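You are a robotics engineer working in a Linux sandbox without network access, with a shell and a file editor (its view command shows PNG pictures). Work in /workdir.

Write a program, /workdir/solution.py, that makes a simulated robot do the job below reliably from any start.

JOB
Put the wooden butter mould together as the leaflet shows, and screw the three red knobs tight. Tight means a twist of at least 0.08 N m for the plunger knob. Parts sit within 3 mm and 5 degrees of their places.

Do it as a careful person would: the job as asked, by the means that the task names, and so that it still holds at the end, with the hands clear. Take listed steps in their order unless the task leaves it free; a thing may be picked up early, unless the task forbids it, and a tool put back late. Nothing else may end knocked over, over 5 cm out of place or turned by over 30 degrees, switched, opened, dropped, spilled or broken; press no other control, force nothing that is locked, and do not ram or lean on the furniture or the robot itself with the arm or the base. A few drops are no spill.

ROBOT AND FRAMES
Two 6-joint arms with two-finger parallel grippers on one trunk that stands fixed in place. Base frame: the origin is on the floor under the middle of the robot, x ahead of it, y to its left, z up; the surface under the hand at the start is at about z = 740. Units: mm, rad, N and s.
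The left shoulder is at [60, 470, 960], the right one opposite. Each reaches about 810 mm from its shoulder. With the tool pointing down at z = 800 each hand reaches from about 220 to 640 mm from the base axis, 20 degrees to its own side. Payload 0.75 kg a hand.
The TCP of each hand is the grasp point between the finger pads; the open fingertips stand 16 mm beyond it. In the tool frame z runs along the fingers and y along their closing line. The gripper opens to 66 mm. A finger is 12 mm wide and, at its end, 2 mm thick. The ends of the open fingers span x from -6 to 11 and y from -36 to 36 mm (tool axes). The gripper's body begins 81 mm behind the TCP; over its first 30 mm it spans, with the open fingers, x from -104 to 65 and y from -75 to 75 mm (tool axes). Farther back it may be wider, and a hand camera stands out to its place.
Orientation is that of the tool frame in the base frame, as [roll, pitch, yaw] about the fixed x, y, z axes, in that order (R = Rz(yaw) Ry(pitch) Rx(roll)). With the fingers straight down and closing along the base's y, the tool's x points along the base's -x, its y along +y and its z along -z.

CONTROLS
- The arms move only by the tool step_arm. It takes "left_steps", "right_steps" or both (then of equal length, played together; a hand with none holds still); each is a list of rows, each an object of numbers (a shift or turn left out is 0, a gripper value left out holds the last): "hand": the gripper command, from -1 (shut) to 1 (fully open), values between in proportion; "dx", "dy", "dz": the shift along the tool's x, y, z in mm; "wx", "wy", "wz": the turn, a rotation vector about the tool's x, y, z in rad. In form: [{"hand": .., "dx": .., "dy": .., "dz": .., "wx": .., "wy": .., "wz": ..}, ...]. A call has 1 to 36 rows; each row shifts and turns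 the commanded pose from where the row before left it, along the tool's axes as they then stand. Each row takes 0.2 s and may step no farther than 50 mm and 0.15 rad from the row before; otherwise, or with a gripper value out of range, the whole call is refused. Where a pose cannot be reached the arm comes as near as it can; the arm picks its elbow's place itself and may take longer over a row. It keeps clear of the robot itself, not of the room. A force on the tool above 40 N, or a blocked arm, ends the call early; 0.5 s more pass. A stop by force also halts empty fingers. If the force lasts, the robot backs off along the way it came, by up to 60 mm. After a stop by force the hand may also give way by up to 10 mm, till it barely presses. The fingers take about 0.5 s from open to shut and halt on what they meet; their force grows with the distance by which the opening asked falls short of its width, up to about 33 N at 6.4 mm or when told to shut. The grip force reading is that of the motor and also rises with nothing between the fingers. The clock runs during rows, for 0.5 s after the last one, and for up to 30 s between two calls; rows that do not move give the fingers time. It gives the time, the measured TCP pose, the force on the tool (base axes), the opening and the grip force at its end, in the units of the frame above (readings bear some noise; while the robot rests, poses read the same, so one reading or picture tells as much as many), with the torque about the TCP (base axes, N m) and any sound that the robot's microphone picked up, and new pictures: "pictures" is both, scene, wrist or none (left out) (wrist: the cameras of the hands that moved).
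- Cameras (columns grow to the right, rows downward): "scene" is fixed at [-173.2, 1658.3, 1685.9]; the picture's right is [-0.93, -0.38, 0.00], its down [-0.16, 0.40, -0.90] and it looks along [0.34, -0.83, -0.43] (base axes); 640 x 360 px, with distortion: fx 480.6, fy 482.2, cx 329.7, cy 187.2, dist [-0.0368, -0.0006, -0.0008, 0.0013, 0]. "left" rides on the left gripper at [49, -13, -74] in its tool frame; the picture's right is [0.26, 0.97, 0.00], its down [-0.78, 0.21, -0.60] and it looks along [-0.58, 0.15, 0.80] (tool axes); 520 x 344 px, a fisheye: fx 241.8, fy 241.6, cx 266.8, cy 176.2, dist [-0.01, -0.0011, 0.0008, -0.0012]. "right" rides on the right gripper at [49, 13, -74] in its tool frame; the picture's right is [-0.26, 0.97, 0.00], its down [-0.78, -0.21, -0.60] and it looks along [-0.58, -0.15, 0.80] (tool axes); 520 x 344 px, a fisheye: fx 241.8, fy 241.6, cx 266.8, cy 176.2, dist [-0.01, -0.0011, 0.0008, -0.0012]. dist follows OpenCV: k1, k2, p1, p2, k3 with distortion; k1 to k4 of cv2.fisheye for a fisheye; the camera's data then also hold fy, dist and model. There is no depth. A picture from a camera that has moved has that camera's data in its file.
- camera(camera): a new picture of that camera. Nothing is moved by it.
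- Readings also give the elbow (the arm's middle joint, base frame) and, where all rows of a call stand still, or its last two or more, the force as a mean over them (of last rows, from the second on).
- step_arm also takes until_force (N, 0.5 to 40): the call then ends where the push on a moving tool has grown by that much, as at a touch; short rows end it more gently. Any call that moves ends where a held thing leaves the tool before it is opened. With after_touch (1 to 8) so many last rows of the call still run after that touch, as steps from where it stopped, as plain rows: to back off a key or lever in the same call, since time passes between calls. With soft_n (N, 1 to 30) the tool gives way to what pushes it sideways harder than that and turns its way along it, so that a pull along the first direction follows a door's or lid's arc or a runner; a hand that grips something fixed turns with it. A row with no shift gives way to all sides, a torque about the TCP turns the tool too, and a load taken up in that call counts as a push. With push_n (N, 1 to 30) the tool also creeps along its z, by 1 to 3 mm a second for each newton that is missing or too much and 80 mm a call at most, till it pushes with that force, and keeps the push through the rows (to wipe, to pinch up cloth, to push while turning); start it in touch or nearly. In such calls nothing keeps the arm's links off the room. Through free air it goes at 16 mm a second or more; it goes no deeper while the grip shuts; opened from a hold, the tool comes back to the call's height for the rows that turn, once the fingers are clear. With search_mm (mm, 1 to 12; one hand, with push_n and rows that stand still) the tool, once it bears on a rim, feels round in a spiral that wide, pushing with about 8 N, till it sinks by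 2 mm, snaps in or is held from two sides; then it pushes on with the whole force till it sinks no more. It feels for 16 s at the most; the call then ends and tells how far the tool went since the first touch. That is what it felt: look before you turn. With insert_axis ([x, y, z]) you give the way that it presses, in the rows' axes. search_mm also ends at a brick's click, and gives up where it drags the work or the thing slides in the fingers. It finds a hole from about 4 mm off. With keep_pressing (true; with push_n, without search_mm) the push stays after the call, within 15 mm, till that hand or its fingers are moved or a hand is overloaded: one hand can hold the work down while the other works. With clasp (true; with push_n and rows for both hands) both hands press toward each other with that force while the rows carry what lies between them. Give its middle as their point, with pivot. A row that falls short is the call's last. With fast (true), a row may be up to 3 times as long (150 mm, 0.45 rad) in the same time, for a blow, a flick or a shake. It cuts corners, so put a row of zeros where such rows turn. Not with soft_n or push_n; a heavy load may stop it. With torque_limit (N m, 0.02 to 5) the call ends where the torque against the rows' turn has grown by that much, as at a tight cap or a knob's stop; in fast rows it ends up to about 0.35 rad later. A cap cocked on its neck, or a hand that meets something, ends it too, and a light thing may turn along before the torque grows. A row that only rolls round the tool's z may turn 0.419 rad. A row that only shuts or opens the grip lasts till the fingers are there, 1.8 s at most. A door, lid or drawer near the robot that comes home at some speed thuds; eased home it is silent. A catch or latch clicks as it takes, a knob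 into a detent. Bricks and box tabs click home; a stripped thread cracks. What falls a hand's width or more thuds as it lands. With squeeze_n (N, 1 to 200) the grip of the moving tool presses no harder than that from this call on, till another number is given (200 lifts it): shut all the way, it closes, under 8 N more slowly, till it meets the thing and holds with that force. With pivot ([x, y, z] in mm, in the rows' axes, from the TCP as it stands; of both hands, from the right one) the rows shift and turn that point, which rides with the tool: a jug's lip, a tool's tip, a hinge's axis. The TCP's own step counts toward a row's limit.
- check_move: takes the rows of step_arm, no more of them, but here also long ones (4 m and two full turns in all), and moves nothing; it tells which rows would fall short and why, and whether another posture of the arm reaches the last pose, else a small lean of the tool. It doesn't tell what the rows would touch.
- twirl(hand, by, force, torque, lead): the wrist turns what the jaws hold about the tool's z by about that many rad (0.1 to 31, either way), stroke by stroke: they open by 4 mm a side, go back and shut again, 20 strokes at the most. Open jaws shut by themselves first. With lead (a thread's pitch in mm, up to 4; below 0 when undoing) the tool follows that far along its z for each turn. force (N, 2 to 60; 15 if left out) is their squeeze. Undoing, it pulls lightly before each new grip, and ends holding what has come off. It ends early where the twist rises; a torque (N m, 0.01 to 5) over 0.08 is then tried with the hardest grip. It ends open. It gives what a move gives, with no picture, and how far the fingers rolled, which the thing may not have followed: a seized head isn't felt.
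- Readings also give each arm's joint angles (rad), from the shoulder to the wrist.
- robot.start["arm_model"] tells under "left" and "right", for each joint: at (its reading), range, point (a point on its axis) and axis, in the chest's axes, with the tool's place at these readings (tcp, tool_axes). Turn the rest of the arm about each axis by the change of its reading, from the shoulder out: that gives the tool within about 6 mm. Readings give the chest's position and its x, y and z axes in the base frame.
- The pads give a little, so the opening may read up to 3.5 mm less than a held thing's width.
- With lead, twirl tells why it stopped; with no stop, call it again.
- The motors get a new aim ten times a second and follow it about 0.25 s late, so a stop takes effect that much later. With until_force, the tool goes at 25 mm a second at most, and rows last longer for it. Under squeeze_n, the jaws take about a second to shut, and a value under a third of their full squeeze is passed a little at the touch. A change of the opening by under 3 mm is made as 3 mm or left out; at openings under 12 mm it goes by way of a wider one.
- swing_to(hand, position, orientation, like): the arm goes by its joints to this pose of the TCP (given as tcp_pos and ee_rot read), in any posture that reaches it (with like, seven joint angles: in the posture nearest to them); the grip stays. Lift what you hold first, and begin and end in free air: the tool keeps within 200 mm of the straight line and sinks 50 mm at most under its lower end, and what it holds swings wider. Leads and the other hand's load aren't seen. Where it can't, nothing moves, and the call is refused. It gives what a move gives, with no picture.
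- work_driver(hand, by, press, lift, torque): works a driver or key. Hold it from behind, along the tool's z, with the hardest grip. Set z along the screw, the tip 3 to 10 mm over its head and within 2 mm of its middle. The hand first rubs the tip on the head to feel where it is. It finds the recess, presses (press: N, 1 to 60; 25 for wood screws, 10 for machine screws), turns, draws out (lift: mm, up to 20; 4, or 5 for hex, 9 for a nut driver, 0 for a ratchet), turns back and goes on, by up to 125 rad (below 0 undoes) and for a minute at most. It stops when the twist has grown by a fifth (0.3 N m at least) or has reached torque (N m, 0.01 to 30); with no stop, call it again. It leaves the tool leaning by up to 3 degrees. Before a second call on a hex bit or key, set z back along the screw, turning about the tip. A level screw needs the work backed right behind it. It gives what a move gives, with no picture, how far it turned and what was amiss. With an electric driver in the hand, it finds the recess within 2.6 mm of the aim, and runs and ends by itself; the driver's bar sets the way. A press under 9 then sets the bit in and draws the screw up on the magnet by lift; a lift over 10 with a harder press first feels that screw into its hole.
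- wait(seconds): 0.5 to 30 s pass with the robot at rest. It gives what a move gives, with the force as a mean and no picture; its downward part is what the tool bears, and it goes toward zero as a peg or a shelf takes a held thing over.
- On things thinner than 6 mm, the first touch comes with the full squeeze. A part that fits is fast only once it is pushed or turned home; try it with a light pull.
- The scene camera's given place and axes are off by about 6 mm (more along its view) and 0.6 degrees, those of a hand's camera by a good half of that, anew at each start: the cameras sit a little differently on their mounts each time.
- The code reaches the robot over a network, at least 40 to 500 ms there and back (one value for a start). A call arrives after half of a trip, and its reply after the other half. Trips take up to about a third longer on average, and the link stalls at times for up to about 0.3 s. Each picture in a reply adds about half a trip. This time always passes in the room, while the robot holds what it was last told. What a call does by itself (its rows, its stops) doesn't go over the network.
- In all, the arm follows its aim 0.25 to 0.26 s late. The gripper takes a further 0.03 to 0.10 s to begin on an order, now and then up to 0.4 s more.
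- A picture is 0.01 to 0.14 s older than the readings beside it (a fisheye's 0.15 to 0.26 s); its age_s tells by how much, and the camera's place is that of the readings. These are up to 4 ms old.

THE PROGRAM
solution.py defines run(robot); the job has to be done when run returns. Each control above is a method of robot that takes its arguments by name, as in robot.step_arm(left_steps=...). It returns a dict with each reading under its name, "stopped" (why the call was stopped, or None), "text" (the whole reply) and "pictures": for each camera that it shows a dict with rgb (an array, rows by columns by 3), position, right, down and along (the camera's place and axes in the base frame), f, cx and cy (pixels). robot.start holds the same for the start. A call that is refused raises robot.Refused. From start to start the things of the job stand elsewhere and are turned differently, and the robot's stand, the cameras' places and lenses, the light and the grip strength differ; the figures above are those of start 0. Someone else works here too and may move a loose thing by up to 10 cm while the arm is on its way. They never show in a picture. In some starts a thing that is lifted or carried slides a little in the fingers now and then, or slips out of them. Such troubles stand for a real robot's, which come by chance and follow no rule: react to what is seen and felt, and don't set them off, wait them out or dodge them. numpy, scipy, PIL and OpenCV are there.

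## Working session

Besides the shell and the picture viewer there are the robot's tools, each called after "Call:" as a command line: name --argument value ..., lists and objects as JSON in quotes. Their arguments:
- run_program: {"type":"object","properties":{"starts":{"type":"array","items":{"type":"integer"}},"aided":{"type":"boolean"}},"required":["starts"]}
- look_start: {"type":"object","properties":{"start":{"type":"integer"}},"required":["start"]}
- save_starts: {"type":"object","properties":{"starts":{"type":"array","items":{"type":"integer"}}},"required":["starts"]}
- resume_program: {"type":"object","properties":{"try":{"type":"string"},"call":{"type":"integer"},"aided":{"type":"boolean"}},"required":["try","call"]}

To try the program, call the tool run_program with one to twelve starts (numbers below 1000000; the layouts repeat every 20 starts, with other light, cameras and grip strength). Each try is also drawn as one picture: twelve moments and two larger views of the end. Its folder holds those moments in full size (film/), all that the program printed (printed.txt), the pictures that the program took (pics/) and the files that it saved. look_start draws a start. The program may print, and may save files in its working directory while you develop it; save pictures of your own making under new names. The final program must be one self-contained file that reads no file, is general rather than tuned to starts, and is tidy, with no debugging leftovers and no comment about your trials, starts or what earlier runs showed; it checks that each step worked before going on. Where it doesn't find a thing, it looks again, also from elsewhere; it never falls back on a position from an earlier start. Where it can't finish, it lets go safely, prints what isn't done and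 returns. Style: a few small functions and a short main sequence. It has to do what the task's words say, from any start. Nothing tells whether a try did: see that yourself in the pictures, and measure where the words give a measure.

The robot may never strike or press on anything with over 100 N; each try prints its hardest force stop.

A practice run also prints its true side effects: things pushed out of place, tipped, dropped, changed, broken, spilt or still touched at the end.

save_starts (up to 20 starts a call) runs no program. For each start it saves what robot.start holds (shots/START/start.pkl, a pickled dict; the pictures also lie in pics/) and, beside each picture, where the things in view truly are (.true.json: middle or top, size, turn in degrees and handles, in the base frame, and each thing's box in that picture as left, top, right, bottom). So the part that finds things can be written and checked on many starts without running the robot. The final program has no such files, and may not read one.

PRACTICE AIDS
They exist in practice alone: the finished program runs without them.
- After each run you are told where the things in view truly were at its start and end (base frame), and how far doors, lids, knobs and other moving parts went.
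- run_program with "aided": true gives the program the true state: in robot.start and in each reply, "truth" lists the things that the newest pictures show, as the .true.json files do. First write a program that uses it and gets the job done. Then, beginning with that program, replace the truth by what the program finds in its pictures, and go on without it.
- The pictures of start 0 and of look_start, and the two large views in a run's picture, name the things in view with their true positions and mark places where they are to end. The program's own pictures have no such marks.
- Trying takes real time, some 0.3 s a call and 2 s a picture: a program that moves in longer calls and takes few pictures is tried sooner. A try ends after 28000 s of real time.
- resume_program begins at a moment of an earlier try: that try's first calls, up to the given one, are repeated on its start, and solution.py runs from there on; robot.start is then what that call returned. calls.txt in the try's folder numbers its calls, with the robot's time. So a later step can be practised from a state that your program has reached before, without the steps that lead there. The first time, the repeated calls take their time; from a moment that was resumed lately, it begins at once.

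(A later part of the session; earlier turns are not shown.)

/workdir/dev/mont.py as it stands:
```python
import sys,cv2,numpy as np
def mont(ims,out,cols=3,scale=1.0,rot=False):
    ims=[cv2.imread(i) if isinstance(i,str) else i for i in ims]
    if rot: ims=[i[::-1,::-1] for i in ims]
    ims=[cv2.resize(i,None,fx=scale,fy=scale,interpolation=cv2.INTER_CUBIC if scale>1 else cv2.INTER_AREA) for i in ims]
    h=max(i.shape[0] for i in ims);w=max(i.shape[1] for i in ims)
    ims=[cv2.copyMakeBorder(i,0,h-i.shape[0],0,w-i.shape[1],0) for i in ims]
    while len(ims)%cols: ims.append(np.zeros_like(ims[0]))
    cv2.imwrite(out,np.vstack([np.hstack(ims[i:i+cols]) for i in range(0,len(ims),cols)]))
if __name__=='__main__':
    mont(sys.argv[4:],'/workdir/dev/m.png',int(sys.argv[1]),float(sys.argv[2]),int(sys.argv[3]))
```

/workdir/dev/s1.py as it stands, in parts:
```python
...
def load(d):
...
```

```bash
cd /workdir; cat src/p6_plan.py src/p7_act.py
```

```text
# ---------------------------------------------------------------------------------------------
# Planning

Move = namedtuple("Move", "arm thing grip pinch goal")
HOVER = 42.0
SMALL = ("knob", "plunger")


def clearance(points, things):
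    """The least distance from the points to the things."""
    points, least = points.reshape(-1, 3), 100.0
    for thing in things:
        local = apply(inv(thing.pose), points)
        local = local[(abs(local) < thing.extent + least).all(1), None]
        least = np.maximum(thing.boxes[:, 0] - local, local - thing.boxes[:, 1]).max(2).min(initial=least)
    return least


def room(thing, places, other):
    """The gap on the table between a thing at each of the places and another thing."""
    corners = apply(other.pose, grid(*np.transpose([other.extent * (-1, -1, 0), other.extent])))
    hull = corners[cv2.convexHull(np.float32(corners[:, :2]), returnPoints=False).ravel()]
    outline = np.vstack([np.linspace(a, b, int(norm(b - a) / 20) + 2) for a, b in zip(hull, np.roll(hull, 1, 0))])
    back, least = inv(places)[..., :2, :], np.inf
    for x, y, _ in outline:
        beyond = abs(back[..., 0] * x + back[..., 1] * y + back[..., 3]) - thing.extent[:2]
        least = np.minimum(least, np.maximum(beyond[..., 0], beyond[..., 1]))
    return least


def span(arm, places):
    """The level distance from the arm's shoulder."""
    return norm(places[..., :2, 3] - arm.shoulder[:2, 3], axis=-1)


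def grasps(thing, lifts):
    """All tool poses that would pinch the thing where it lies, with their pinches."""
    for pinch, sign in product(thing.shape.pinches, (1, -1)):
        across = sign * thing.pose[:3, :3] @ pinch.axis
        along = unit(np.cross(Z, across))
        if pinch.lifts == lifts and abs(across[2]) < 0.85:
            frame = pose(apply(thing.pose, pinch.point)[0], np.c_[along, across, np.cross(along, across)])
            tools = frame @ pose(rotation=turn(Y, np.arange(-12, 13) * np.pi / 36)) @ at(-pinch.tool_x, 0, -8)
            tips = np.vstack([finger_points(pinch.opening, side, [15]) for side in (1, -1)])
            for tool in at(z=np.maximum(0, TABLE + 2.5 - apply(tools, tips)[..., 2].min(1))) @ tools:
                yield tool, pinch


def can_take(scene, arm, thing, tool, pinch, margin):
    above = tool @ at(z=-HOVER)
    if tilt(tool) > 1.06 or not arm.reaches(np.array([tool, above, at(z=25) @ tool])).all():
        return False
    points = apply(np.array([tool, above]), hand_points(pinch.opening))
    return (apply(tool, PALM)[:, 2].min() > TABLE + 8 and clearance(points, [thing]) > 1
            and clearance(points, scene.obstacles(thing)) > margin)


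def best_move(scene, thing, holds, goals, costs, lean=1.06, above=20):
    """The cheapest way to put a thing at one of the goals with one of the holds (arm, grip, pinch), or None."""
    table = np.full((len(holds), len(goals)), np.inf)
    for row, (arm, grip, pinch) in zip(table, holds):
        start, tools = thing.pose @ grip, goals @ grip
        level = tilt(tools) < lean
        if level.any():
            effort = tilt(start) + 0.04 * abs(arm.joints_for(start)[5]) + 0.003 * abs(pinch.point[0]) + 0.02 * pinch.width
            effort = effort + tilt(tools[level]) + 0.06 * abs(arm.joints_for(tools[level])[:, 5])
            row[level] = np.where(arm.reaches(tools[level]), costs[level] + effort, np.inf)
    for index in np.argsort(table, axis=None)[:min(300, np.isfinite(table).sum())]:
        (arm, grip, pinch), goal = holds[index // len(goals)], goals[index % len(goals)]
        if (arm.reaches(at(z=above) @ goal @ grip, 0.5)
                and clearance(apply(goal @ grip, hand_points(pinch.opening)), scene.obstacles(thing)) > 2.5):
            return Move(arm, thing, grip, pinch, goal)
    return None


def plan(scene, thing, goals, costs, lifts=True, **limits):
    """A move that takes a thing to one of the goals, with as much room for the fingers as can be had."""
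    for margin in (9, 3):
        holds = [(arm, inv(thing.pose) @ tool, pinch) for tool, pinch in grasps(thing, lifts) for arm in scene.arms
                 if can_take(scene, arm, thing, tool, pinch, margin)]
        move = best_move(scene, thing, holds, goals, costs, **limits)
        if move:
            return move
    return None


def free_spots(scene, thing, arms, avoid=()):
    """Free places for an upright thing within easy reach of one of the arms, and their costs."""
    x, y, yaw = grid(range(260, 640, 30), range(-480, 560, 30), np.arange(12) * np.pi / 6).T
    places = at(x, y, TABLE, yaw)
    places = places[np.any([abs(span(arm, places) - 440) < 120 for arm in arms], 0)]
    space = np.min([room(thing, places, other) for other in scene.obstacles(thing) + list(avoid)], 0)
    costs = norm(places[:, :2, 3] - thing.pose[:2, 3], axis=1) / 500 + np.maximum(0, 50 - space) / 50
    best = np.argsort(costs + 100 * (space < 22))[:min(400, (space >= 22).sum())]
    return places[best], costs[best]


def slide_route(scene, thing, awkwardness):
    """The poses through which to slide a thing to a less awkward place, round whatever cannot be put aside."""
    shifts, yaws = np.arange(-24, 25) * 12, np.arange(-12, 13) * 0.08
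    places = moved(thing.pose, grid(shifts, shifts, [0], [0], [0], yaws)).reshape(len(shifts), len(shifts), -1, 4, 4)
    toll = np.ones(places.shape[:3])
    for other in scene.obstacles(thing):
        if not other.support:
            squeeze = np.clip(1 - room(thing, places, other) / 20, 0, 1)
            toll += 1.5 * squeeze if other.name in SMALL else 2000 * squeeze ** 5
    cost = awkwardness(places) + 4 * toll + 12 * abs(yaws)
    steps = norm(grid(*[(-1, 0, 1)] * 3), axis=1).reshape(3, 3, 3) / 2
    for _ in range(60):
        cost = np.minimum(cost, grey_erosion(cost, structure=-steps, mode="nearest") + toll / 2)
    cost, route = np.pad(cost, 1, constant_values=np.inf), [np.array(toll.shape) // 2]
    while True:
        around = cost[tuple(slice(i, i + 3) for i in route[-1])] + steps
        if around.min() + toll[tuple(route[-1])] / 2 > around[1, 1, 1] + 1e-6:
            return places[tuple(np.transpose(route))]
        route.append(route[-1] + np.unravel_index(around.argmin(), around.shape) - 1)


# ---------------------------------------------------------------------------------------------
# Moving and looking

# The left hand's stops on its tour of the table, as arguments of tool_at; the right hand mirrors them.
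TOUR = [(290, 60, 980, 0, 0, 0), (450, 60, 930, -0.2, -0.15, -0.15), (300, 170, 940, 1.0, 0, 0),
        (330, 330, 950, -1.6, -0.2, 0), (550, 250, 930, -2.1, 0, 0), (560, 400, 940, -0.1, 0, -0.2),
        (520, 560, 980, -1.2, 0.2, 0), (290, 440, 970, -0.1, 0, 0.15)]
PARK = (380, 520, 1020, 0, 0, 0)


def own_side(arm, stance):
    return tool_at(*np.multiply(stance, (1, arm.side, 1, arm.side, arm.side, 1)))


def crossing(scene, arm, goal):
    """The lowest way from above the hand to above the goal that clears all that may stand on the table."""
    def lifted(tool):
        return at(z=max(0, level - apply(tool, points)[:, 2].min())) @ tool

    load = [apply(thing.local, some(thing.shape.edges, 150)[:, 0]) for thing in scene.things if thing.hand is arm]
    points = np.vstack([hand_points(arm.opening), *load])
    upright = [arm.drawn_in(tool_at(*arm.stance(tool)[:4])) for tool in (arm.tool, goal)]
    for level, between in product(TABLE + np.arange(100, 260, 20), ([], upright)):
        corners = [lifted(tool) for tool in (arm.tool, *between, goal)]
        way = arm.path(corners)
        if arm.reaches(way, 0).all() and clearance(apply(way, points), scene.obstacles()) > 10:
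            return corners[0][2, 3] - arm.tool[2, 3], way
    raise Mishap(f"the {arm.name} hand has no free way")


def travel(scene, arm, goal):
    """Up, across and down to the goal, once the other hand is out of the way."""
    for other in scene.arms:
        if other is not arm and other is scene.working:
            travel(scene, other, own_side(other, PARK))
    scene.working = arm
    height, way = crossing(scene, arm, goal)
    if height > 1:
        arm.rise(height)
    arm.renew_aim()
    arm.follow(way, RISING)
    if way[-1][2, 3] > goal[2, 3] + 1:
        arm.follow(arm.path([way[-1], goal], 20), SINKING)


def tour(scene):
    views = []
    for arm in scene.arms:
        for stance in TOUR:
            travel(scene, arm, own_side(arm, stance))
            views.append(View(arm, arm.picture()))
    return views


def look(scene, arm):
    """Take a picture, and note which things have plainly left their places."""
    view = View(arm, arm.picture()).sort_colours(scene.table_colour[arm])
    scene.open_view(view)
    for thing in scene.things:
        if not thing.hand and norm(thing.pose[:3, 3] - view.camera[:3, 3]) < 420:
            inside = view.index(view.pixels(apply(thing.pose, flesh(visible_edges(view, thing, scene.things)))))
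            thing.lost |= len(inside[0]) > 40 and view.colours[thing.shape.colour][inside].mean() < 0.2
    return view


def viewpoint(scene, place, bearing):
    """An arm and a tool pose that show the place between the open fingers, from this bearing off the arm's line."""
    for distance, lean, arm in product((230, 300, 380), (0, 0.3, 0.6), sorted(scene.arms, key=lambda arm: span(arm, place))):
        x, y = place[:2, 3] - arm.shoulder[:2, 3]
        tool = (at(*place[:2, 3], TABLE + 25, np.arctan2(y, x) + bearing) @ tool_at(0, 0, 0, lean_y=-lean)
                @ at(*-apply(arm.mount, distance * unit(np.array([0, -0.25, 1])))[0]))
        if tool[2, 3] > TABLE + 120 and arm.reaches(tool) and clearance(apply(tool, hand_points(66)), scene.obstacles()) > 20:
            return arm, tool
    return None


def look_around(scene, place):
    views = []
    for arm, tool in filter(None, [viewpoint(scene, place, bearing + RANDOM.uniform(-0.15, 0.15)) for bearing in (-0.7, 0, 0.7)]):
        arm.open_to(66)
        travel(scene, arm, tool)
        views.append(look(scene, arm))
    return views


def locate(scene, thing):
    """Find a thing again: with what bore it or on its own, around its last place or on the whole table."""
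    place, views = thing.pose, []
    for attempt in range(4):
        views += look_around(scene, place)
        if thing.support and confirm(scene, views[-3:], [thing], thing.pose, np.r_[3, 3, 3, 0.04, 0.04, 0.04]):
            thing.lost = False
            return
        if thing.support and thing.support.name in RACKS and identify(scene, views, scene.group(thing.support)):
            return
        if identify(scene, views, scene.group(thing), resting_poses(thing)):
            thing.support = None
            return
        if attempt % 2 == 0:
            views = [view.sort_colours(scene.table_colour[view.arm]) for view in tour(scene)]
        place = search(views, scene.group(thing), [other for other in scene.things if not other.lost])
    raise Unfinished(f"the {thing.name} cannot be found")


def find_lost(scene):
    for thing in scene.things:
        if thing.lost:
            locate(scene, thing)


def check_standing(scene, view, thing):
    """Measure a thing anew, along with all that stands with it. Tells whether the thing was seen."""
    group = scene.group(thing.support or thing)
    for spread in (2, 7):
        scene.loosen(group, flat(spread, spread / max(60, group[0].extent[0])))
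        for part in group[1:]:
            scene.loosen([part], flat(0.3 * spread, 0.004 * spread))
        answers = {part: scene.measure(view, part) for part in group}
        if answers[thing]:
            return True
    return False


def check_held(scene, view, thing):
    """Measure how a thing sits in the fingers, where it may have slid or turned."""
    for scale in (1, 4):
        scene.loosen([thing], np.array([1.5, 0.3, 1.5, 0.008, 0.04, 0.012]) * scale, 8 * Z)
        if scene.measure(view, thing):
            return
    raise Mishap(f"the {thing.name} is not seen in the fingers")


# ---------------------------------------------------------------------------------------------
# Handling

def take(scene, move):
    """Look at the thing from just above, then pinch it."""
    arm, thing, grip, pinch, _ = move
    arm.open_to(pinch.opening)
    travel(scene, arm, thing.pose @ grip @ at(z=-HOVER))
    if not check_standing(scene, look(scene, arm), thing):
        thing.lost = True
        raise Mishap(f"the {thing.name} is not where it was")
    for back in (24, 12, 5, 0):
        arm.follow(arm.path([arm.tool, thing.pose @ grip @ at(z=-back)], 10))
    meant, found = inv(grip), inv(arm.tool) @ thing.pose
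    arm.open_to(0)
    if not -4.5 < arm.opening - pinch.width < 2.5:
        thing.lost = True
        raise Mishap(f"the fingers missed the {thing.name}")
    thing.local = moved(pose(), gap(pose(), found @ grip) * (1, 0, 1, 0, 1, 0)) @ meant
    thing.hand, thing.pinch, thing.support = arm, pinch, None
    scene.forget(scene.rows[thing], np.zeros(6))
    scene.loosen([thing], np.array([0.5, 0.5, 0.5, 0.015, 0.015, 0.025]), 8 * Z)


def release(scene, thing):
    """Open the fingers a little and lift them clear."""
    arm = thing.hand
    thing.local, thing.hand = thing.pose, None
    scene.forget(scene.rows[thing], [1, 1, 1, 0.02, 0.02, 0.02])
    arm.open_to(thing.pinch.opening)
    arm.rise(max(HOVER, TABLE + 130 - arm.tool[2, 3]))
    arm.open_to(66)


def settle(scene, thing, height):
    """Take a thing to stand level at this height."""
    x, y, _ = thing.pose[:3, 3]
    thing.local = at(x, y, height, np.arctan2(thing.pose[1, 0], thing.pose[0, 0]))
    scene.forget(scene.rows[thing], flat(0.7, 0.01))


def lower(thing, goal, press):
    """Lower a held thing in line with its goal until it bears on something. Gives how high above the goal it is."""
    arm, pressed = thing.hand, 0.0
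    while pressed < press and (height := thing.pose[2, 3] - goal[2, 3]) > -12:
        drop = 5.0 if norm(gap(thing.pose, goal)[:2]) < 0.9 and pressed < 1.5 and height > 4 else 2.0
        arm.follow([at(z=height - drop) @ goal @ inv(thing.local)])
        pressed = max(0, pressed + drop - 0.3 - (height - thing.pose[2, 3] + goal[2, 3]))
    return thing.pose[2, 3] - goal[2, 3]


def wiggle(thing, size):
    """Keep pressing and stir the thing a little, so that it finds its way in."""
    angles = np.arange(1, 21) * np.pi / 5
    swell = size * np.sin(angles / 4)
    steps = np.c_[np.cos(angles), np.sin(angles), np.zeros((20, 3)), np.sin(1.5 * angles) / max(50, 2 * thing.extent[0])]
    thing.hand.follow(moved(thing.pose, swell[:, None] * steps) @ inv(thing.local))


def set_down(scene, thing, place):
    arm = thing.hand
    travel(scene, arm, at(z=20) @ place @ inv(thing.local))
    check_held(scene, look(scene, arm), thing)
    lower(thing, place, 2.5)
    leave_on_table(scene, thing)


def leave_on_table(scene, thing):
    arm = thing.hand
    release(scene, thing)
    settle(scene, thing, TABLE)
    thing.lost = tilt(arm.tool) < 0.3 and not check_standing(scene, look(scene, arm), thing)


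def put_aside(scene, thing, arms, avoid=()):
    """Stand a thing upright on a free spot that one of the arms reaches easily. Tells whether a hand could."""
    move = plan(scene, thing, *free_spots(scene, thing, arms, avoid))
    if move:
        take(scene, move)
        set_down(scene, thing, move.goal)
    return bool(move)


def slide(scene, thing, awkwardness):
    """Draw a thing over the table to a less awkward place, or first clear its way. Tells whether anything was done."""
    route = slide_route(scene, thing, awkwardness)
    for other in scene.named(*SMALL):
        if not other.support and room(thing, route, other).min() < min(10, room(thing, route[0], other) - 2):
            return put_aside(scene, other, scene.arms[other.name == "knob":], [Thing(thing.name, place) for place in route])
    move = len(route) > 1 and plan(scene, thing, route[1:], -0.2 * np.arange(len(route) - 1), lifts=False)
    if move:
        take(scene, move)
        for place in [*route[1:abs(route - move.goal).sum((1, 2)).argmin()], move.goal, move.goal]:
            move.arm.follow(move.arm.path([move.arm.tool, place @ inv(thing.local)], 8))
        leave_on_table(scene, thing)
    return bool(move)
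```

```bash
cd /workdir; cat src/p8_job.py; cat dev/hooks.py
```

```text
# ---------------------------------------------------------------------------------------------
# The job

# Where each part goes on the base, how high above its seat it first meets others, and which parts guide it there.
Seat = namedtuple("Seat", "kind place entry guides_x guides_y")
CROSSPIECES = ("divider", "end")
LEAFLET = ([Seat("side", at(0, y, 15), 7, (), ()) for y in (-31, 31)]
           + [Seat("divider", at(x, 0, 22, np.pi / 2), 49, ["side"], ["side"]) for x in (-31, 31)]
           + [Seat("end", at(x, 0, 22, np.pi / 2), 49, ["side"], ["side"]) for x in (-93, 93)]
           + [Seat("plunger", at(x, 0, 22), 81 if x else 49, CROSSPIECES, ["side"]) for x in (-62, 62, 0)]
           + [Seat("yoke", at(0, 0, 85), 26, ["end"], ["end"])]
           + [Seat("knob", at(x, 0, 101), 10, ["plunger"], ["plunger"]) for x in (-62, 62, 0)])


def seat_poses(scene, seat):
    """The poses, alike by symmetry, that a part must take between its neighbours as they really stand."""
    base = scene.named("base")[0]
    shift = np.zeros(3)
    for axis, kinds in enumerate((seat.guides_x, seat.guides_y)):
        guides = sorted([thing for thing in scene.named(*kinds) if thing.support is base],
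                        key=lambda thing: norm(thing.seat.place[:2, 3] - seat.place[:2, 3]))[:1 if seat.kind == "knob" else 2]
        for guide in guides:
            shift[axis] += (inv(base.pose) @ guide.pose - guide.seat.place)[axis, 3] / len(guides)
    turns = SHAPES[seat.kind].symmetry
    return base.pose @ at(*shift) @ seat.place @ at(yaw=np.arange(turns) * 2 * np.pi / turns)


def nearest(poses, target):
    return poses[norm(gap(target, poses)[:, 3:], axis=1).argmin()]


def sits(scene, thing, seat):
    miss = gap(nearest(seat_poses(scene, seat), thing.pose), thing.pose)
    return norm(miss[:3]) < 2.6 and norm(miss[3:5 if seat.kind == "knob" else 6]) < 0.065


def check_mould(scene, view):
    base = scene.named("base")[0]
    if not check_standing(scene, view, base):
        base.lost = True
        raise Mishap("the mould is not where it was")


def bring_over(scene, move, seat):
    """Hold the part just above where it enters, and measure it and the mould in one picture. Gives its goal."""
    arm, thing = move.arm, move.thing
    travel(scene, arm, at(z=seat.entry + 14) @ nearest(seat_poses(scene, seat), move.goal) @ inv(thing.local))
    view = look(scene, arm)
    check_held(scene, view, thing)
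    check_mould(scene, view)
    return nearest(seat_poses(scene, seat), thing.pose)


def insert(scene, move, seat):
    thing = move.thing
    for _ in range(3):
        goal = bring_over(scene, move, seat)
        for size in (2, 3, 4, 0):
            if lower(thing, goal, 4) < 1.8:
                return release(scene, thing)
            if size:
                wiggle(thing, size)
    raise Mishap(f"the {thing.name} does not go in")


def screw_on(scene, move, seat):
    arm, knob = move.arm, move.thing
    goal = bring_over(scene, move, seat)
    print("knob stops at", lower(knob, goal, 3))
    for _ in range(3):
        reply = arm.note(arm.robot.twirl(hand=arm.name, by=20, torque=0.12, lead=2))
        print(reply["text"], gap(goal, knob.pose))
    arm.aim, arm.aim_known = arm.reading, False
    release(scene, knob)


def advance(scene, seat):
    """Do the next thing toward filling a seat. Tells whether it is filled."""
    base, goals = scene.named("base")[0], seat_poses(scene, seat)
    lean = 0.05 if seat.kind == "knob" else 0.45
    parts = sorted([thing for thing in scene.named(seat.kind) if thing.support is not base],
                   key=lambda thing: min(span(arm, thing.pose) for arm in scene.arms))
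    for thing in parts:
        if move := plan(scene, thing, goals, np.zeros(len(goals)), lean=lean, above=seat.entry + 14):
            take(scene, move)
            (screw_on if seat.kind == "knob" else insert)(scene, move, seat)
            thing.support, thing.seat = base, seat
            if check_standing(scene, look(scene, move.arm), thing) and sits(scene, thing, seat):
                settle(scene, thing, TABLE + seat.place[2, 3])
                return True
            raise Unfinished(f"the {thing.name} does not sit")
    arms = [arm for arm in scene.arms if span(arm, goals[0]) < 570 + 100 * lean] or scene.arms
    if any(put_aside(scene, thing, arms) for thing in parts) or slide(scene, parts[0], partial(remoteness, scene)):
        return False
    raise Unfinished(f"no hand can take the {seat.kind}")


def remoteness(scene, places):
    return 2 * np.maximum(0, np.min([span(arm, places) for arm in scene.arms], 0) - 570)


def base_awkwardness(scene, places):
    """How far the right hand is from reaching all studs from straight above, and the left from the grooves."""
    left, right = scene.arms
    studs = np.maximum(span(right, places @ at(62)), span(right, places @ at(-62)))
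    return 2 * np.maximum(0, studs - 560) + 0.5 * np.maximum(0, span(left, places) - 575)


def draw_base_near(scene):
    """Do the next thing toward having the base within reach. Tells whether it is."""
    base = scene.named("base")[0]
    return base_awkwardness(scene, base.pose) < 20 or not slide(scene, base, partial(base_awkwardness, scene))


def persist(scene, step, *arguments):
    for _ in range(10):
        find_lost(scene)
        if step(scene, *arguments):
            return
    raise Unfinished("too many tries")


def run(robot):
    scene = Scene(robot)
    for arm in scene.arms:
        find_camera(scene, arm, robot.start["pictures"][arm.name])
    map_table(scene, tour(scene))
    persist(scene, draw_base_near)
    for seat in LEAFLET:
        persist(scene, advance, seat)
    travel(scene, scene.working, own_side(scene.working, PARK))


# ---- development hooks (never part of the final program)
import pickle as _pk, time as _tm, traceback as _tb, sys as _sys
np.set_printoptions(precision=2, suppress=True, linewidth=200)
_F = None
def _say(*a):
    if _F: print(f"[{len(_R.log)-1} t{_R.time:.0f}]", *a, file=_F, flush=True)
class _Rec:
    def __init__(s, robot): s.r = robot; s.start = robot.start; s.Refused = robot.Refused; s.log = [('start', {}, robot.start)]; s.time = 0; s.truth = []
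    def __getattr__(s, name):
        def call(**kw):
            r = getattr(s.r, name)(**kw); s.log.append((name, kw, r)); s.time = r.get('time', s.time); s.last = r
            if r.get('truth'): s.truth = r['truth']
            odd = [l for l in r['text'].split('\n') if l and not l.startswith(('time', 'left_', 'right_', 'chest'))]
            if odd and not kw.get('pictures') or r['stopped']: _say('   TEXT', name, r['stopped'], odd)
            return r
        return call
def _deg(g): return g * [1, 1, 1, 57.3, 57.3, 57.3]
def _wrap(name, before=None, after=None):
    f = globals()[name]
    def g(*a, **k):
        if before: _say(name, before(*a, **k))
        r = f(*a, **k)
        if after: after(r, *a, **k)
        return r
    globals()[name] = g
_q = [None]
def _overlay(scene, view):
    im = cv2.resize(np.asarray(view.lens['rgb'])[..., ::-1], None, fx=2, fy=2, interpolation=cv2.INTER_CUBIC)
    for t in scene.things:
        for x, y in (view.pixels(apply(t.pose, visible_edges(view, t, scene.things)[:, 0])) + .5) * 2 - .5: cv2.circle(im, (int(x * 8), int(y * 8)), 9, (0, 255, 0) if t.hand else (255, 255, 0), -1, cv2.LINE_AA, 3)
    im = im[::-1, ::-1].copy(); cv2.putText(im, str(len(_R.log) - 1), (10, 40), 0, 1.2, (255, 255, 255), 2); cv2.imwrite(f'ov_{len(_R.log)-1:04d}.jpg', im)
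_measure = Scene.measure
def _m(scene, view, thing, *a, **k):
    _q[0] = None; p = thing.local; r = _measure(scene, view, thing, *a, **k)
    if _q[0] and scene.table_colour and len(scene.fixtures) > 1: _say('     m', thing.name, r, np.array(_q[0]), _deg(gap(p, thing.local)))
    return r
Scene.measure = _m
_wrap('credible', after=lambda r, *a: _q.__setitem__(0, a))
_wrap('check_standing', after=lambda r, scene, view, *a: _overlay(scene, view))
_wrap('check_held', after=lambda r, scene, view, *a: _overlay(scene, view))
_wrap('look', after=lambda view, scene, arm: (_overlay(scene, view), _say('  look', arm.name, [t.name for t in scene.things if t.lost])))
_wrap('take', lambda s, m: (m.thing.name, m.arm.name, m.thing.pose[:3, 3], 'tilt', round(57.3 * tilt(m.thing.pose @ m.grip)), 'goal', m.goal[:3, 3]),
      lambda r, s, m: _say('  took', m.arm.opening, _deg(gap(pose(), m.thing.local @ m.grip))))
_wrap('locate', lambda s, t: t.name, lambda r, s, t: _say('  located', t.name, _deg(gap(pose(), t.pose))))
_wrap('release', lambda s, t: t.name)
_wrap('wiggle', lambda t, s: s)
_wrap('sits', after=lambda r, s, t, seat: _say('  sits', t.name, r, _deg(gap(seat.place, inv(s.named('base')[0].pose) @ t.pose)), _deg(gap(nearest(seat_poses(s, seat), t.pose), t.pose))))
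_wrap('map_table', after=lambda r, s, v: _say('map', [(t.name, t.pose[:2, 3].round().tolist()) for t in s.things + s.fixtures if not t.support], 'lost', [t.name for t in s.things if t.lost]))
_lower, _follow, _cur = lower, Arm.follow, []
def lower(thing, goal, *a, **k):
    _cur[:] = [thing, goal]
    try: return _lower(thing, goal, *a, **k)
    finally: _cur.clear()
def _f(arm, *a, **k):
    _follow(arm, *a, **k)
    if _cur: _say('       l', _deg(gap(_cur[1], _cur[0].pose)), 'F', _R.last[arm.name + '_ft_force'], 'lead', (1e3 * (inverse(inv(arm.shoulder) @ arm.aim) - arm.joints)).round())
Arm.follow = _f
_run = run
def run(robot):
    global _R, _F
    _R = _Rec(robot); _F = open('trace.txt', 'w'); t0 = _tm.process_time()
    globals()['print'] = lambda *a, **k: __import__('builtins').print(*a, **k) if k else (_say('PRINT', *a), None)[1]
    try: _run(_R); _say('END')
    except Exception: _say(_tb.format_exc())
    finally: _say('cpu', _tm.process_time() - t0); _pk.dump(_R.log, open('log.pkl', 'wb'))
```

```bash
cd /workdir; sed -i "s/if l and not l.startswith(('time', 'left_', 'right_', 'chest'))\]/if l and not l.startswith(('time', 'left_', 'right_', 'chest')) and 'joints allow' not in l]/" dev/hooks.py; grep -v 'joints allow' runs/011_start7/trace.txt | tail -45 | cut -c1-220
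```

```text
[171 t277]      m base True [0.7  0.93 1.72] [ 0.03 -0.06  0.   -0.   -0.   -0.05]
[171 t277]      m side True [0.72 1.   2.67] [-0.17 -0.44  0.    0.    0.    0.1 ]
[171 t277]      m side True [0.71 1.   0.43] [ 0.19 -0.02  0.    0.   -0.    0.05]
[171 t277]      m divider True [0.73 1.   0.75] [ 0.05  0.62  0.    0.65 -0.34 -0.01]
[171 t277]   sits divider True [  -0.1    -0.16   -0.3    -1.38    0.68 -179.94] [ 0.61  1.49 -0.3   0.86 -0.46  0.07]
[171 t277] take ('divider', 'right', array([ 475.51, -181.63,  748.  ]), 'tilt', 0, 'goal', array([280.25, -49.49, 762.  ]))
[175 t284]   look right []
[175 t284]      m short rack True [0.71 0.99 1.52] [-2.19 -0.11  0.    0.    0.    0.04]
[175 t284]      m divider True [0.74 1.   0.32] [-0.03  0.07 -0.    0.    0.   -0.03]
[175 t284]      m end True [0.71 1.   0.16] [-0.07 -0.1   0.   -0.   -0.    0.06]
[175 t284]      m end True [0.7  1.   0.18] [ 0.19 -0.04  0.    0.   -0.   -0.01]
[180 t290]   took 10.7 [1.23 0.   0.05 0.   0.02 0.  ]
[184 t298]   look right ['end']
[184 t298]      m divider True [0.7 1.  0.3] [ 0.05 -0.09  0.27 -0.22 -0.18  0.21]
[184 t298]      m base False [0.57 0.32 0.66] [0. 0. 0. 0. 0. 0.]
[184 t298]      m side True [0.7  1.   2.03] [ 0.07  2.27  0.   -0.   -0.   -0.05]
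[184 t298]      m side True [0.67 1.   0.91] [-0.04 -0.85 -0.    0.    0.    0.02]
[184 t298]      m divider True [0.73 1.   3.01] [ 0.37 -1.02 -0.   -0.   -0.    0.18]
[184 t298]      m base False [0.56 0.43 0.58] [ 0.  0.  0.  0.  0. -0.]
[184 t298]      m side True [0.69 1.   0.62] [-0.03  0.3   0.    0.    0.    0.  ]
[184 t298]      m side True [0.67 1.   0.05] [ 0.02 -0.21  0.   -0.   -0.    0.  ]
[184 t298]      m divider True [0.73 1.   1.37] [ 0.04 -0.19  0.    0.   -0.    0.04]
[184 t298] Traceback (most recent call last):
  File "solution.py", line 1360, in run
    try: _run(_R); _say('END')
         ~~~~^^^^
  File "solution.py", line 1294, in run
    persist(scene, advance, seat)
    ~~~~~~~^^^^^^^^^^^^^^^^^^^^^^
  File "solution.py", line 1282, in persist
    if step(scene, *arguments):
       ~~~~^^^^^^^^^^^^^^^^^^^
  File "solution.py", line 1250, in advance
    (screw_on if seat.kind == "knob" else insert)(scene, move, seat)
    ~~~~~~~~~~~~~~~~~~~~~~~~~~~~~~~~~~~~~~~~~~~~~^^^^^^^^^^^^^^^^^^^
  File "solution.py", line 1221, in insert
    goal = bring_over(scene, move, seat)
  File "solution.py", line 1214, in bring_over
    check_mould(scene, view)
    ~~~~~~~~~~~^^^^^^^^^^^^^
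  File "solution.py", line 1205, in check_mould
    raise Mishap("the mould is not where it was")
<run_path>.Mishap: the mould is not where it was

[184 t298] cpu 32.688099104
```

```bash
cd /workdir; grep -v 'joints allow' runs/011_start13/trace.txt | tail -85 | cut -c1-200
```

```text
[188 t313]      m side True [0.71 1.   0.23] [ 0.12 -0.31  0.   -0.   -0.    0.06]
[188 t313]      m side True [0.72 0.91 2.27] [-0.13  0.02  0.    0.   -0.   -0.  ]
[188 t313]      m divider True [0.72 0.98 0.26] [-0.13 -0.12  0.    0.   -0.    0.08]
[188 t313]      m divider True [0.74 1.   0.16] [-0.09  0.17 -0.11  0.03 -0.28 -0.3 ]
[188 t313]   sits divider True [ 1.14  0.2  -0.21 -0.31 -0.08 -0.43] [ 0.55  0.91 -0.21  0.07 -0.31 -0.43]
[188 t313] take ('end', 'right', array([ 462.81, -188.61,  748.  ]), 'tilt', 0, 'goal', array([ 262.44, -109.09,  762.  ]))
[191 t319]   look right []
[191 t319]      m short rack True [0.72 0.98 2.76] [-2.88 -0.66  0.    0.    0.   -0.15]
[191 t319]      m end True [0.69 1.   0.15] [ 0.06  0.23  0.    0.    0.   -0.  ]
[191 t319]      m end True [0.72 1.   0.15] [ 0.05  0.17  0.   -0.   -0.    0.14]
[196 t326]   took 20.9 [0.94 0.   0.44 0.   0.36 0.  ]
[200 t334]   look right []
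[200 t334]      m end True [0.68 1.   0.4 ] [-0.71 -0.23 -0.68  0.28 -0.35  0.19]
[200 t334]      m base True [0.63 0.92 0.46] [-0.14 -0.82  0.   -0.   -0.   -0.14]
[200 t334]      m side True [0.7  0.92 1.96] [ 0.06  0.82  0.   -0.   -0.   -0.09]
[200 t334]      m side True [0.69 0.93 1.87] [-0.05  0.91  0.   -0.   -0.   -0.14]
[200 t334]      m divider True [0.75 0.99 0.46] [ 0.23  0.56  0.   -0.    0.   -0.04]
[201 t336]        l [-0.77 -0.29 55.32 -0.2  -0.01  0.28] F [-0.1, 0.7, 2.7] lead [-4. -7.  4.  1. -6. -2.]
[202 t337]        l [ 1.02  0.79 51.3   0.03 -0.08  0.35] F [0.7, 0.4, 3.7] lead [ -4.  -8.   9.   2. -10.   4.]
[203 t338]        l [ 0.83 -0.12 48.89  0.12 -0.16 -0.19] F [0.3, 0.5, 1.8] lead [-3. -7.  6.  3. -4.  1.]
[204 t339]        l [-0.86 -0.36 44.07  0.01  0.29 -0.21] F [-0.1, 1.1, 2.6] lead [-1. -6.  6. -2. -7.  1.]
[205 t340]        l [-0.3   0.39 42.17  0.13  0.29 -0.11] F [0.1, -0.4, 3.0] lead [ 2. -7.  7. -8. -9.  5.]
[206 t341]        l [ 0.87 -0.36 37.49 -0.   -0.25  0.25] F [0.9, 2.0, 3.0] lead [ 1. -5.  6. -4. -7.  7.]
[207 t342]        l [ 0.71 -1.12 33.93 -0.37 -0.14 -0.16] F [-1.5, -2.0, 1.2] lead [  0. -10.   7.   2.  -8.   0.]
[208 t342]        l [-0.64  0.68 32.82  0.04  0.03  0.05] F [-0.7, 0.7, 2.2] lead [ -1.  -9.   9.   2. -10.  -0.]
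[209 t343]        l [-0.77  0.71 31.11  0.28  0.02  0.2 ] F [0.3, 0.8, 2.7] lead [-2. -6.  5. -1. -5.  4.]
[210 t344]        l [-0.71 -0.11 28.27 -0.01  0.24 -0.03] F [-1.0, -1.3, 1.4] lead [-1. -8.  5. -6. -6.  7.]
[211 t345]        l [ 0.49  0.38 25.93  0.03  0.   -0.11] F [-0.4, -1.3, 6.6] lead [  0.  -5.  10.  -6. -14.   6.]
[212 t346]        l [ 0.08 -0.39 21.93  0.02 -0.01 -0.08] F [0.3, 1.1, 3.0] lead [ 1. -7.  6. -6. -7.  5.]
[213 t347]        l [ 0.4  -0.11 17.26 -0.1   0.09 -0.11] F [0.7, 0.2, 1.8] lead [  2.  -8.   9.  -6. -11.   5.]
[214 t348]        l [ 0.41 -0.34 12.73  0.07 -0.05  0.2 ] F [0.5, 0.1, 3.6] lead [  3.  -6.   8.  -6. -10.   9.]
[215 t349]        l [-0.66 -0.19  7.21  0.1  -0.13  0.04] F [-0.2, 0.2, 2.5] lead [ 1. -4.  1. -5. -4.  7.]
[216 t350]        l [-0.61 -1.14  0.57 -0.3   0.03  0.13] F [-2.2, -1.9, 3.2] lead [-0. -3.  0. -3. -4.  7.]
[217 t351]        l [-0.52 -0.96  0.47 -0.31  0.03 -0.1 ] F [-2.7, -4.2, 8.0] lead [ -2.  -1.   3.   0. -15.   2.]
[218 t352]        l [-0.32  2.65  0.18  0.48 -0.11 -0.3 ] F [-1.3, -0.7, 19.1] lead [ -4.   3.   4.  -3. -11.  -3.]
[219 t353]        l [-0.31  2.66  0.18  0.48 -0.1  -0.18] F [-4.4, -2.1, 14.4] lead [-6.  7.  5. -6. -8. -7.]
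[219 t353] release end
[223 t358]   look right []
[223 t358]      m base True [0.62 0.81 0.12] [-0.07  0.04 -0.    0.    0.    0.11]
[223 t358]      m side True [0.69 0.87 2.52] [ 0.42  0.57  0.    0.   -0.   -0.11]
[223 t358]      m side True [0.72 0.97 0.61] [ 0.32  0.08  0.   -0.   -0.   -0.  ]
[223 t358]      m divider True [0.71 0.91 1.46] [ 0.32  1.   -0.    0.   -0.   -0.1 ]
[223 t358]      m divider True [0.69 0.94 0.64] [-0.18 -0.53  0.   -0.    0.    0.06]
[223 t358]      m end True [0.71 0.97 3.78] [-0.06 -2.2   0.1  -0.43  0.1  -0.06]
[223 t358]   sits end True [  1.22   1.05   0.27  -0.08   0.01 179.76] [-0.72 -0.24  0.27  0.05 -0.01 -0.25]
[223 t358] take ('end', 'right', array([ 504.2, -190.5,  748. ]), 'tilt', 5, 'goal', array([266.  ,  77.57, 762.  ]))
[226 t366]   look right []
[226 t366]      m short rack True [0.72 0.99 1.41] [-2.07 -1.02  0.   -0.    0.    0.22]
[226 t366]      m end True [0.69 1.   0.27] [-0.01  0.02  0.    0.    0.   -0.29]
[231 t372]   took 20.9 [-0.01 -0.   -0.51  0.    0.08  0.  ]
[232 t375] Traceback (most recent call last):
  File "solution.py", line 1360, in run
    try: _run(_R); _say('END')
         ~~~~^^^^
  File "solution.py", line 1294, in run
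    persist(scene, advance, seat)
    ~~~~~~~^^^^^^^^^^^^^^^^^^^^^^
  File "solution.py", line 1282, in persist
    if step(scene, *arguments):
       ~~~~^^^^^^^^^^^^^^^^^^^
  File "solution.py", line 1250, in advance
    (screw_on if seat.kind == "knob" else insert)(scene, move, seat)
    ~~~~~~~~~~~~~~~~~~~~~~~~~~~~~~~~~~~~~~~~~~~~~^^^^^^^^^^^^^^^^^^^
  File "solution.py", line 1221, in insert
    goal = bring_over(scene, move, seat)
  File "solution.py", line 1211, in bring_over
    travel(scene, arm, at(z=seat.entry + 14) @ nearest(seat_poses(scene, seat), move.goal) @ inv(thing.local))
    ~~~~~~^^^^^^^^^^^^^^^^^^^^^^^^^^^^^^^^^^^^^^^^^^^^^^^^^^^^^^^^^^^^^^^^^^^^^^^^^^^^^^^^^^^^^^^^^^^^^^^^^^^^
  File "solution.py", line 973, in travel
    arm.rise(height)
    ~~~~~~~~^^^^^^^^
  File "solution.py", line 372, in rise
    self.follow([self.tool, *self.path([self.tool, at(z=height) @ self.tool], 14)], RISING)
    ~~~~~~~~~~~^^^^^^^^^^^^^^^^^^^^^^^^^^^^^^^^^^^^^^^^^^^^^^^^^^^^^^^^^^^^^^^^^^^^^^^^^^^^
  File "solution.py", line 1352, in _f
    _follow(arm, *a, **k)
    ~~~~~~~^^^^^^^^^^^^^^
  File "solution.py", line 369, in follow
    self.send(rows)
    ~~~~~~~~~^^^^^^
  File "solution.py", line 351, in send
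    raise Mishap(f"the {self.name} arm stopped: {reply['stopped'] or 'out of reach'}")
<run_path>.Mishap: the right arm stopped: stopped in row 8 (right hand): the held thing left the tool; the commanded pose is now the measured one

[232 t375] cpu 35.717800946000004
```

```bash
cd /workdir; ls runs/011_start13 | tail -8; ls runs/011_start13/film; python3 dev/mont.py 2 0.75 0 runs/011_start7/ov_0184.jpg runs/011_start7/ov_0171.jpg runs/011_start13/ov_0226.jpg runs/011_start13/ov_0200.jpg; python3 -c "
import pickle
L=pickle.load(open('runs/011_start13/log.pkl','rb'))
for i in (230,231,232): print(L[i][1]); print(L[i][2]['text'])
"
```

```text
ov_0191.jpg
ov_0200.jpg
ov_0223.jpg
ov_0226.jpg
pics
printed.txt
solution.py
trace.txt
00_0s.png
01_21s.png
02_49s.png
03_70s.png
04_106s.png
05_125s.png
06_160s.png
07_191s.png
08_229s.png
09_271s.png
10_336s.png
11_375s.png
{'right_steps': [{'dx': 0.5677051193282415, 'dy': 0.14086629229445488, 'dz': 5.357593768029861, 'wx': -0.0023818621788860806, 'wy': -0.004709563434223559, 'wz': -0.004718783343030639}]}
time: 371.0
left_tcp_pos: [382.5, 520.0, 1027.9]
left_ee_rot: [-3.084, 0.043, -3.105]
left_ft_force: [-5.8, -0.9, -2.5]
left_ft_torque: [0.02, -0.22, 0.02]
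left_opening: 65.5
left_grasp_force: 0.1
left_joint angles: [-0.192, -0.124, 0.0, 1.82, 0.065, 1.41, -0.166]
left_elbow: [82.0, 474.2, 1265.0]
right_tcp_pos: [508.9, -182.7, 829.9]
right_ee_rot: [-3.124, 0.131, -3.14]
right_ft_force: [1.9, 0.7, 2.9]
right_ft_torque: [-0.06, 0.13, -0.08]
right_opening: 28.9
right_grasp_force: 0.0
right_joint angles: [0.602, 0.703, 0.0, 1.286, -0.101, 1.056, 0.646]
right_elbow: [256.9, -334.0, 1150.1]
right joints allow a turn about the tool's z of: [2.269, -3.665]
chest position: [0.0, 0.1, 960.1]
chest axes: [[1.0, 0.0, 0.0], [0.0, 1.0, 0.0], [0.0, 0.0, 1.0]]
{'right_steps': [{'hand': -1.0}, {'dz': 0.0}]}
time: 372.4
left_tcp_pos: [382.5, 520.0, 1027.9]
left_ee_rot: [-3.084, 0.043, -3.105]
left_ft_force: [-5.9, -1.5, -3.7]
left_mean force: [-5.51, -1.18, -3.01]
left_ft_torque: [0.03, -0.21, 0.0]
left_opening: 65.5
left_grasp_force: 0.0
left_joint angles: [-0.192, -0.124, 0.0, 1.82, 0.065, 1.41, -0.166]
left_elbow: [82.0, 474.2, 1265.0]
right_tcp_pos: [509.1, -182.8, 829.6]
right_ee_rot: [-3.122, 0.133, -3.138]
right_ft_force: [2.4, 2.3, 9.3]
right_mean force: [2.41, 1.96, 8.13]
right_ft_torque: [0.0, 0.4, -0.05]
right_opening: 20.9
right_grasp_force: 33.1
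right_joint angles: [0.602, 0.703, 0.0, 1.288, -0.105, 1.054, 0.648]
right_elbow: [256.9, -334.0, 1150.1]
right joints allow a turn about the tool's z of: [2.269, -3.665]
chest position: [-0.2, 0.1, 960.1]
chest axes: [[1.0, 0.0, 0.0002], [0.0, 1.0, -0.0001], [-0.0002, 0.0001, 1.0]]
{'right_steps': [{'dx': -5.4633927798078705, 'dy': 4.615385870182586, 'dz': -14.425998984419328, 'wx': -0.013837048780281861, 'wy': -0.021955191878420113, 'wz': 0.0030572504545717284}, {'dx': -1.9125228756975703, 'dy': -0.4489704458477088, 'dz': -13.10997647775257, 'wx': 0.0007178330838309736, 'wy': -0.0003787655067227206, 'wz': 0.0013430051145110374}, {'dx': -1.912318844866808, 'dy': -0.4540041965495056, 'dz': -13.108210982920005, 'wx': 0.0007022458942594626, 'wy': -0.00036193583141353694, 'wz': 0.0014069280878796693}, {'dx': -1.9113491490371395, 'dy': -0.45794676148247454, 'dz': -13.1062890480763, 'wx': 0.0006828411249700684, 'wy': -0.00034235940227649275, 'wz': 0.001471392763152516}, {'dx': -1.9095696013225836, 'dy': -0.46075119839717504, 'dz': -13.104216591911248, 'wx': 0.0006596218784462608, 'wy': -0.00032001916966934384, 'wz': 0.001536566258397559}, {'dx': -1.9069280495909138, 'dy': -0.4623676059076544, 'dz': -13.101998372455053, 'wx': 0.0006325680250814931, 'wy': -0.0002948734905589228, 'wz': 0.0016027000852298888}, {'dx': -1.9033611740152638, 'dy': -0.46274085598044334, 'dz': -13.099637371991541, 'wx': 0.0006016245565111644, 'wy': -0.0002668456192157915, 'wz': 0.0016701542975375466}, {'dx': -1.8987901025214566, 'dy': -0.46180751307222634, 'dz': -13.097133977084424, 'wx': 0.0005666858850013036, 'wy': -0.0002358094278344964, 'wz': 0.001739430751565411}]}
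time: 375.1
left_tcp_pos: [382.5, 520.0, 1027.9]
left_ee_rot: [-3.084, 0.043, -3.105]
left_ft_force: [-3.5, -0.5, -2.4]
left_ft_torque: [0.02, -0.17, -0.01]
left_opening: 65.5
left_grasp_force: 0.0
left_joint angles: [-0.192, -0.124, 0.0, 1.82, 0.065, 1.41, -0.166]
left_elbow: [82.0, 474.2, 1265.0]
right_tcp_pos: [507.9, -184.2, 897.3]
right_ee_rot: [-3.105, 0.11, 3.14]
right_ft_force: [1.8, 0.2, -0.1]
right_ft_torque: [-0.01, 0.01, -0.03]
right_opening: 0.0
right_grasp_force: 25.5
right_joint angles: [0.602, 0.634, 0.0, 1.175, -0.096, 1.265, 0.632]
right_elbow: [245.9, -341.9, 1165.9]
right joints allow a turn about the tool's z of: [2.443, -3.665]
chest position: [0.0, 0.1, 960.1]
chest axes: [[1.0, 0.0, 0.0], [0.0, 1.0, 0.0], [0.0, 0.0, 1.0]]
stopped in row 8 (right hand): the held thing left the tool; the commanded pose is now the measured one
```

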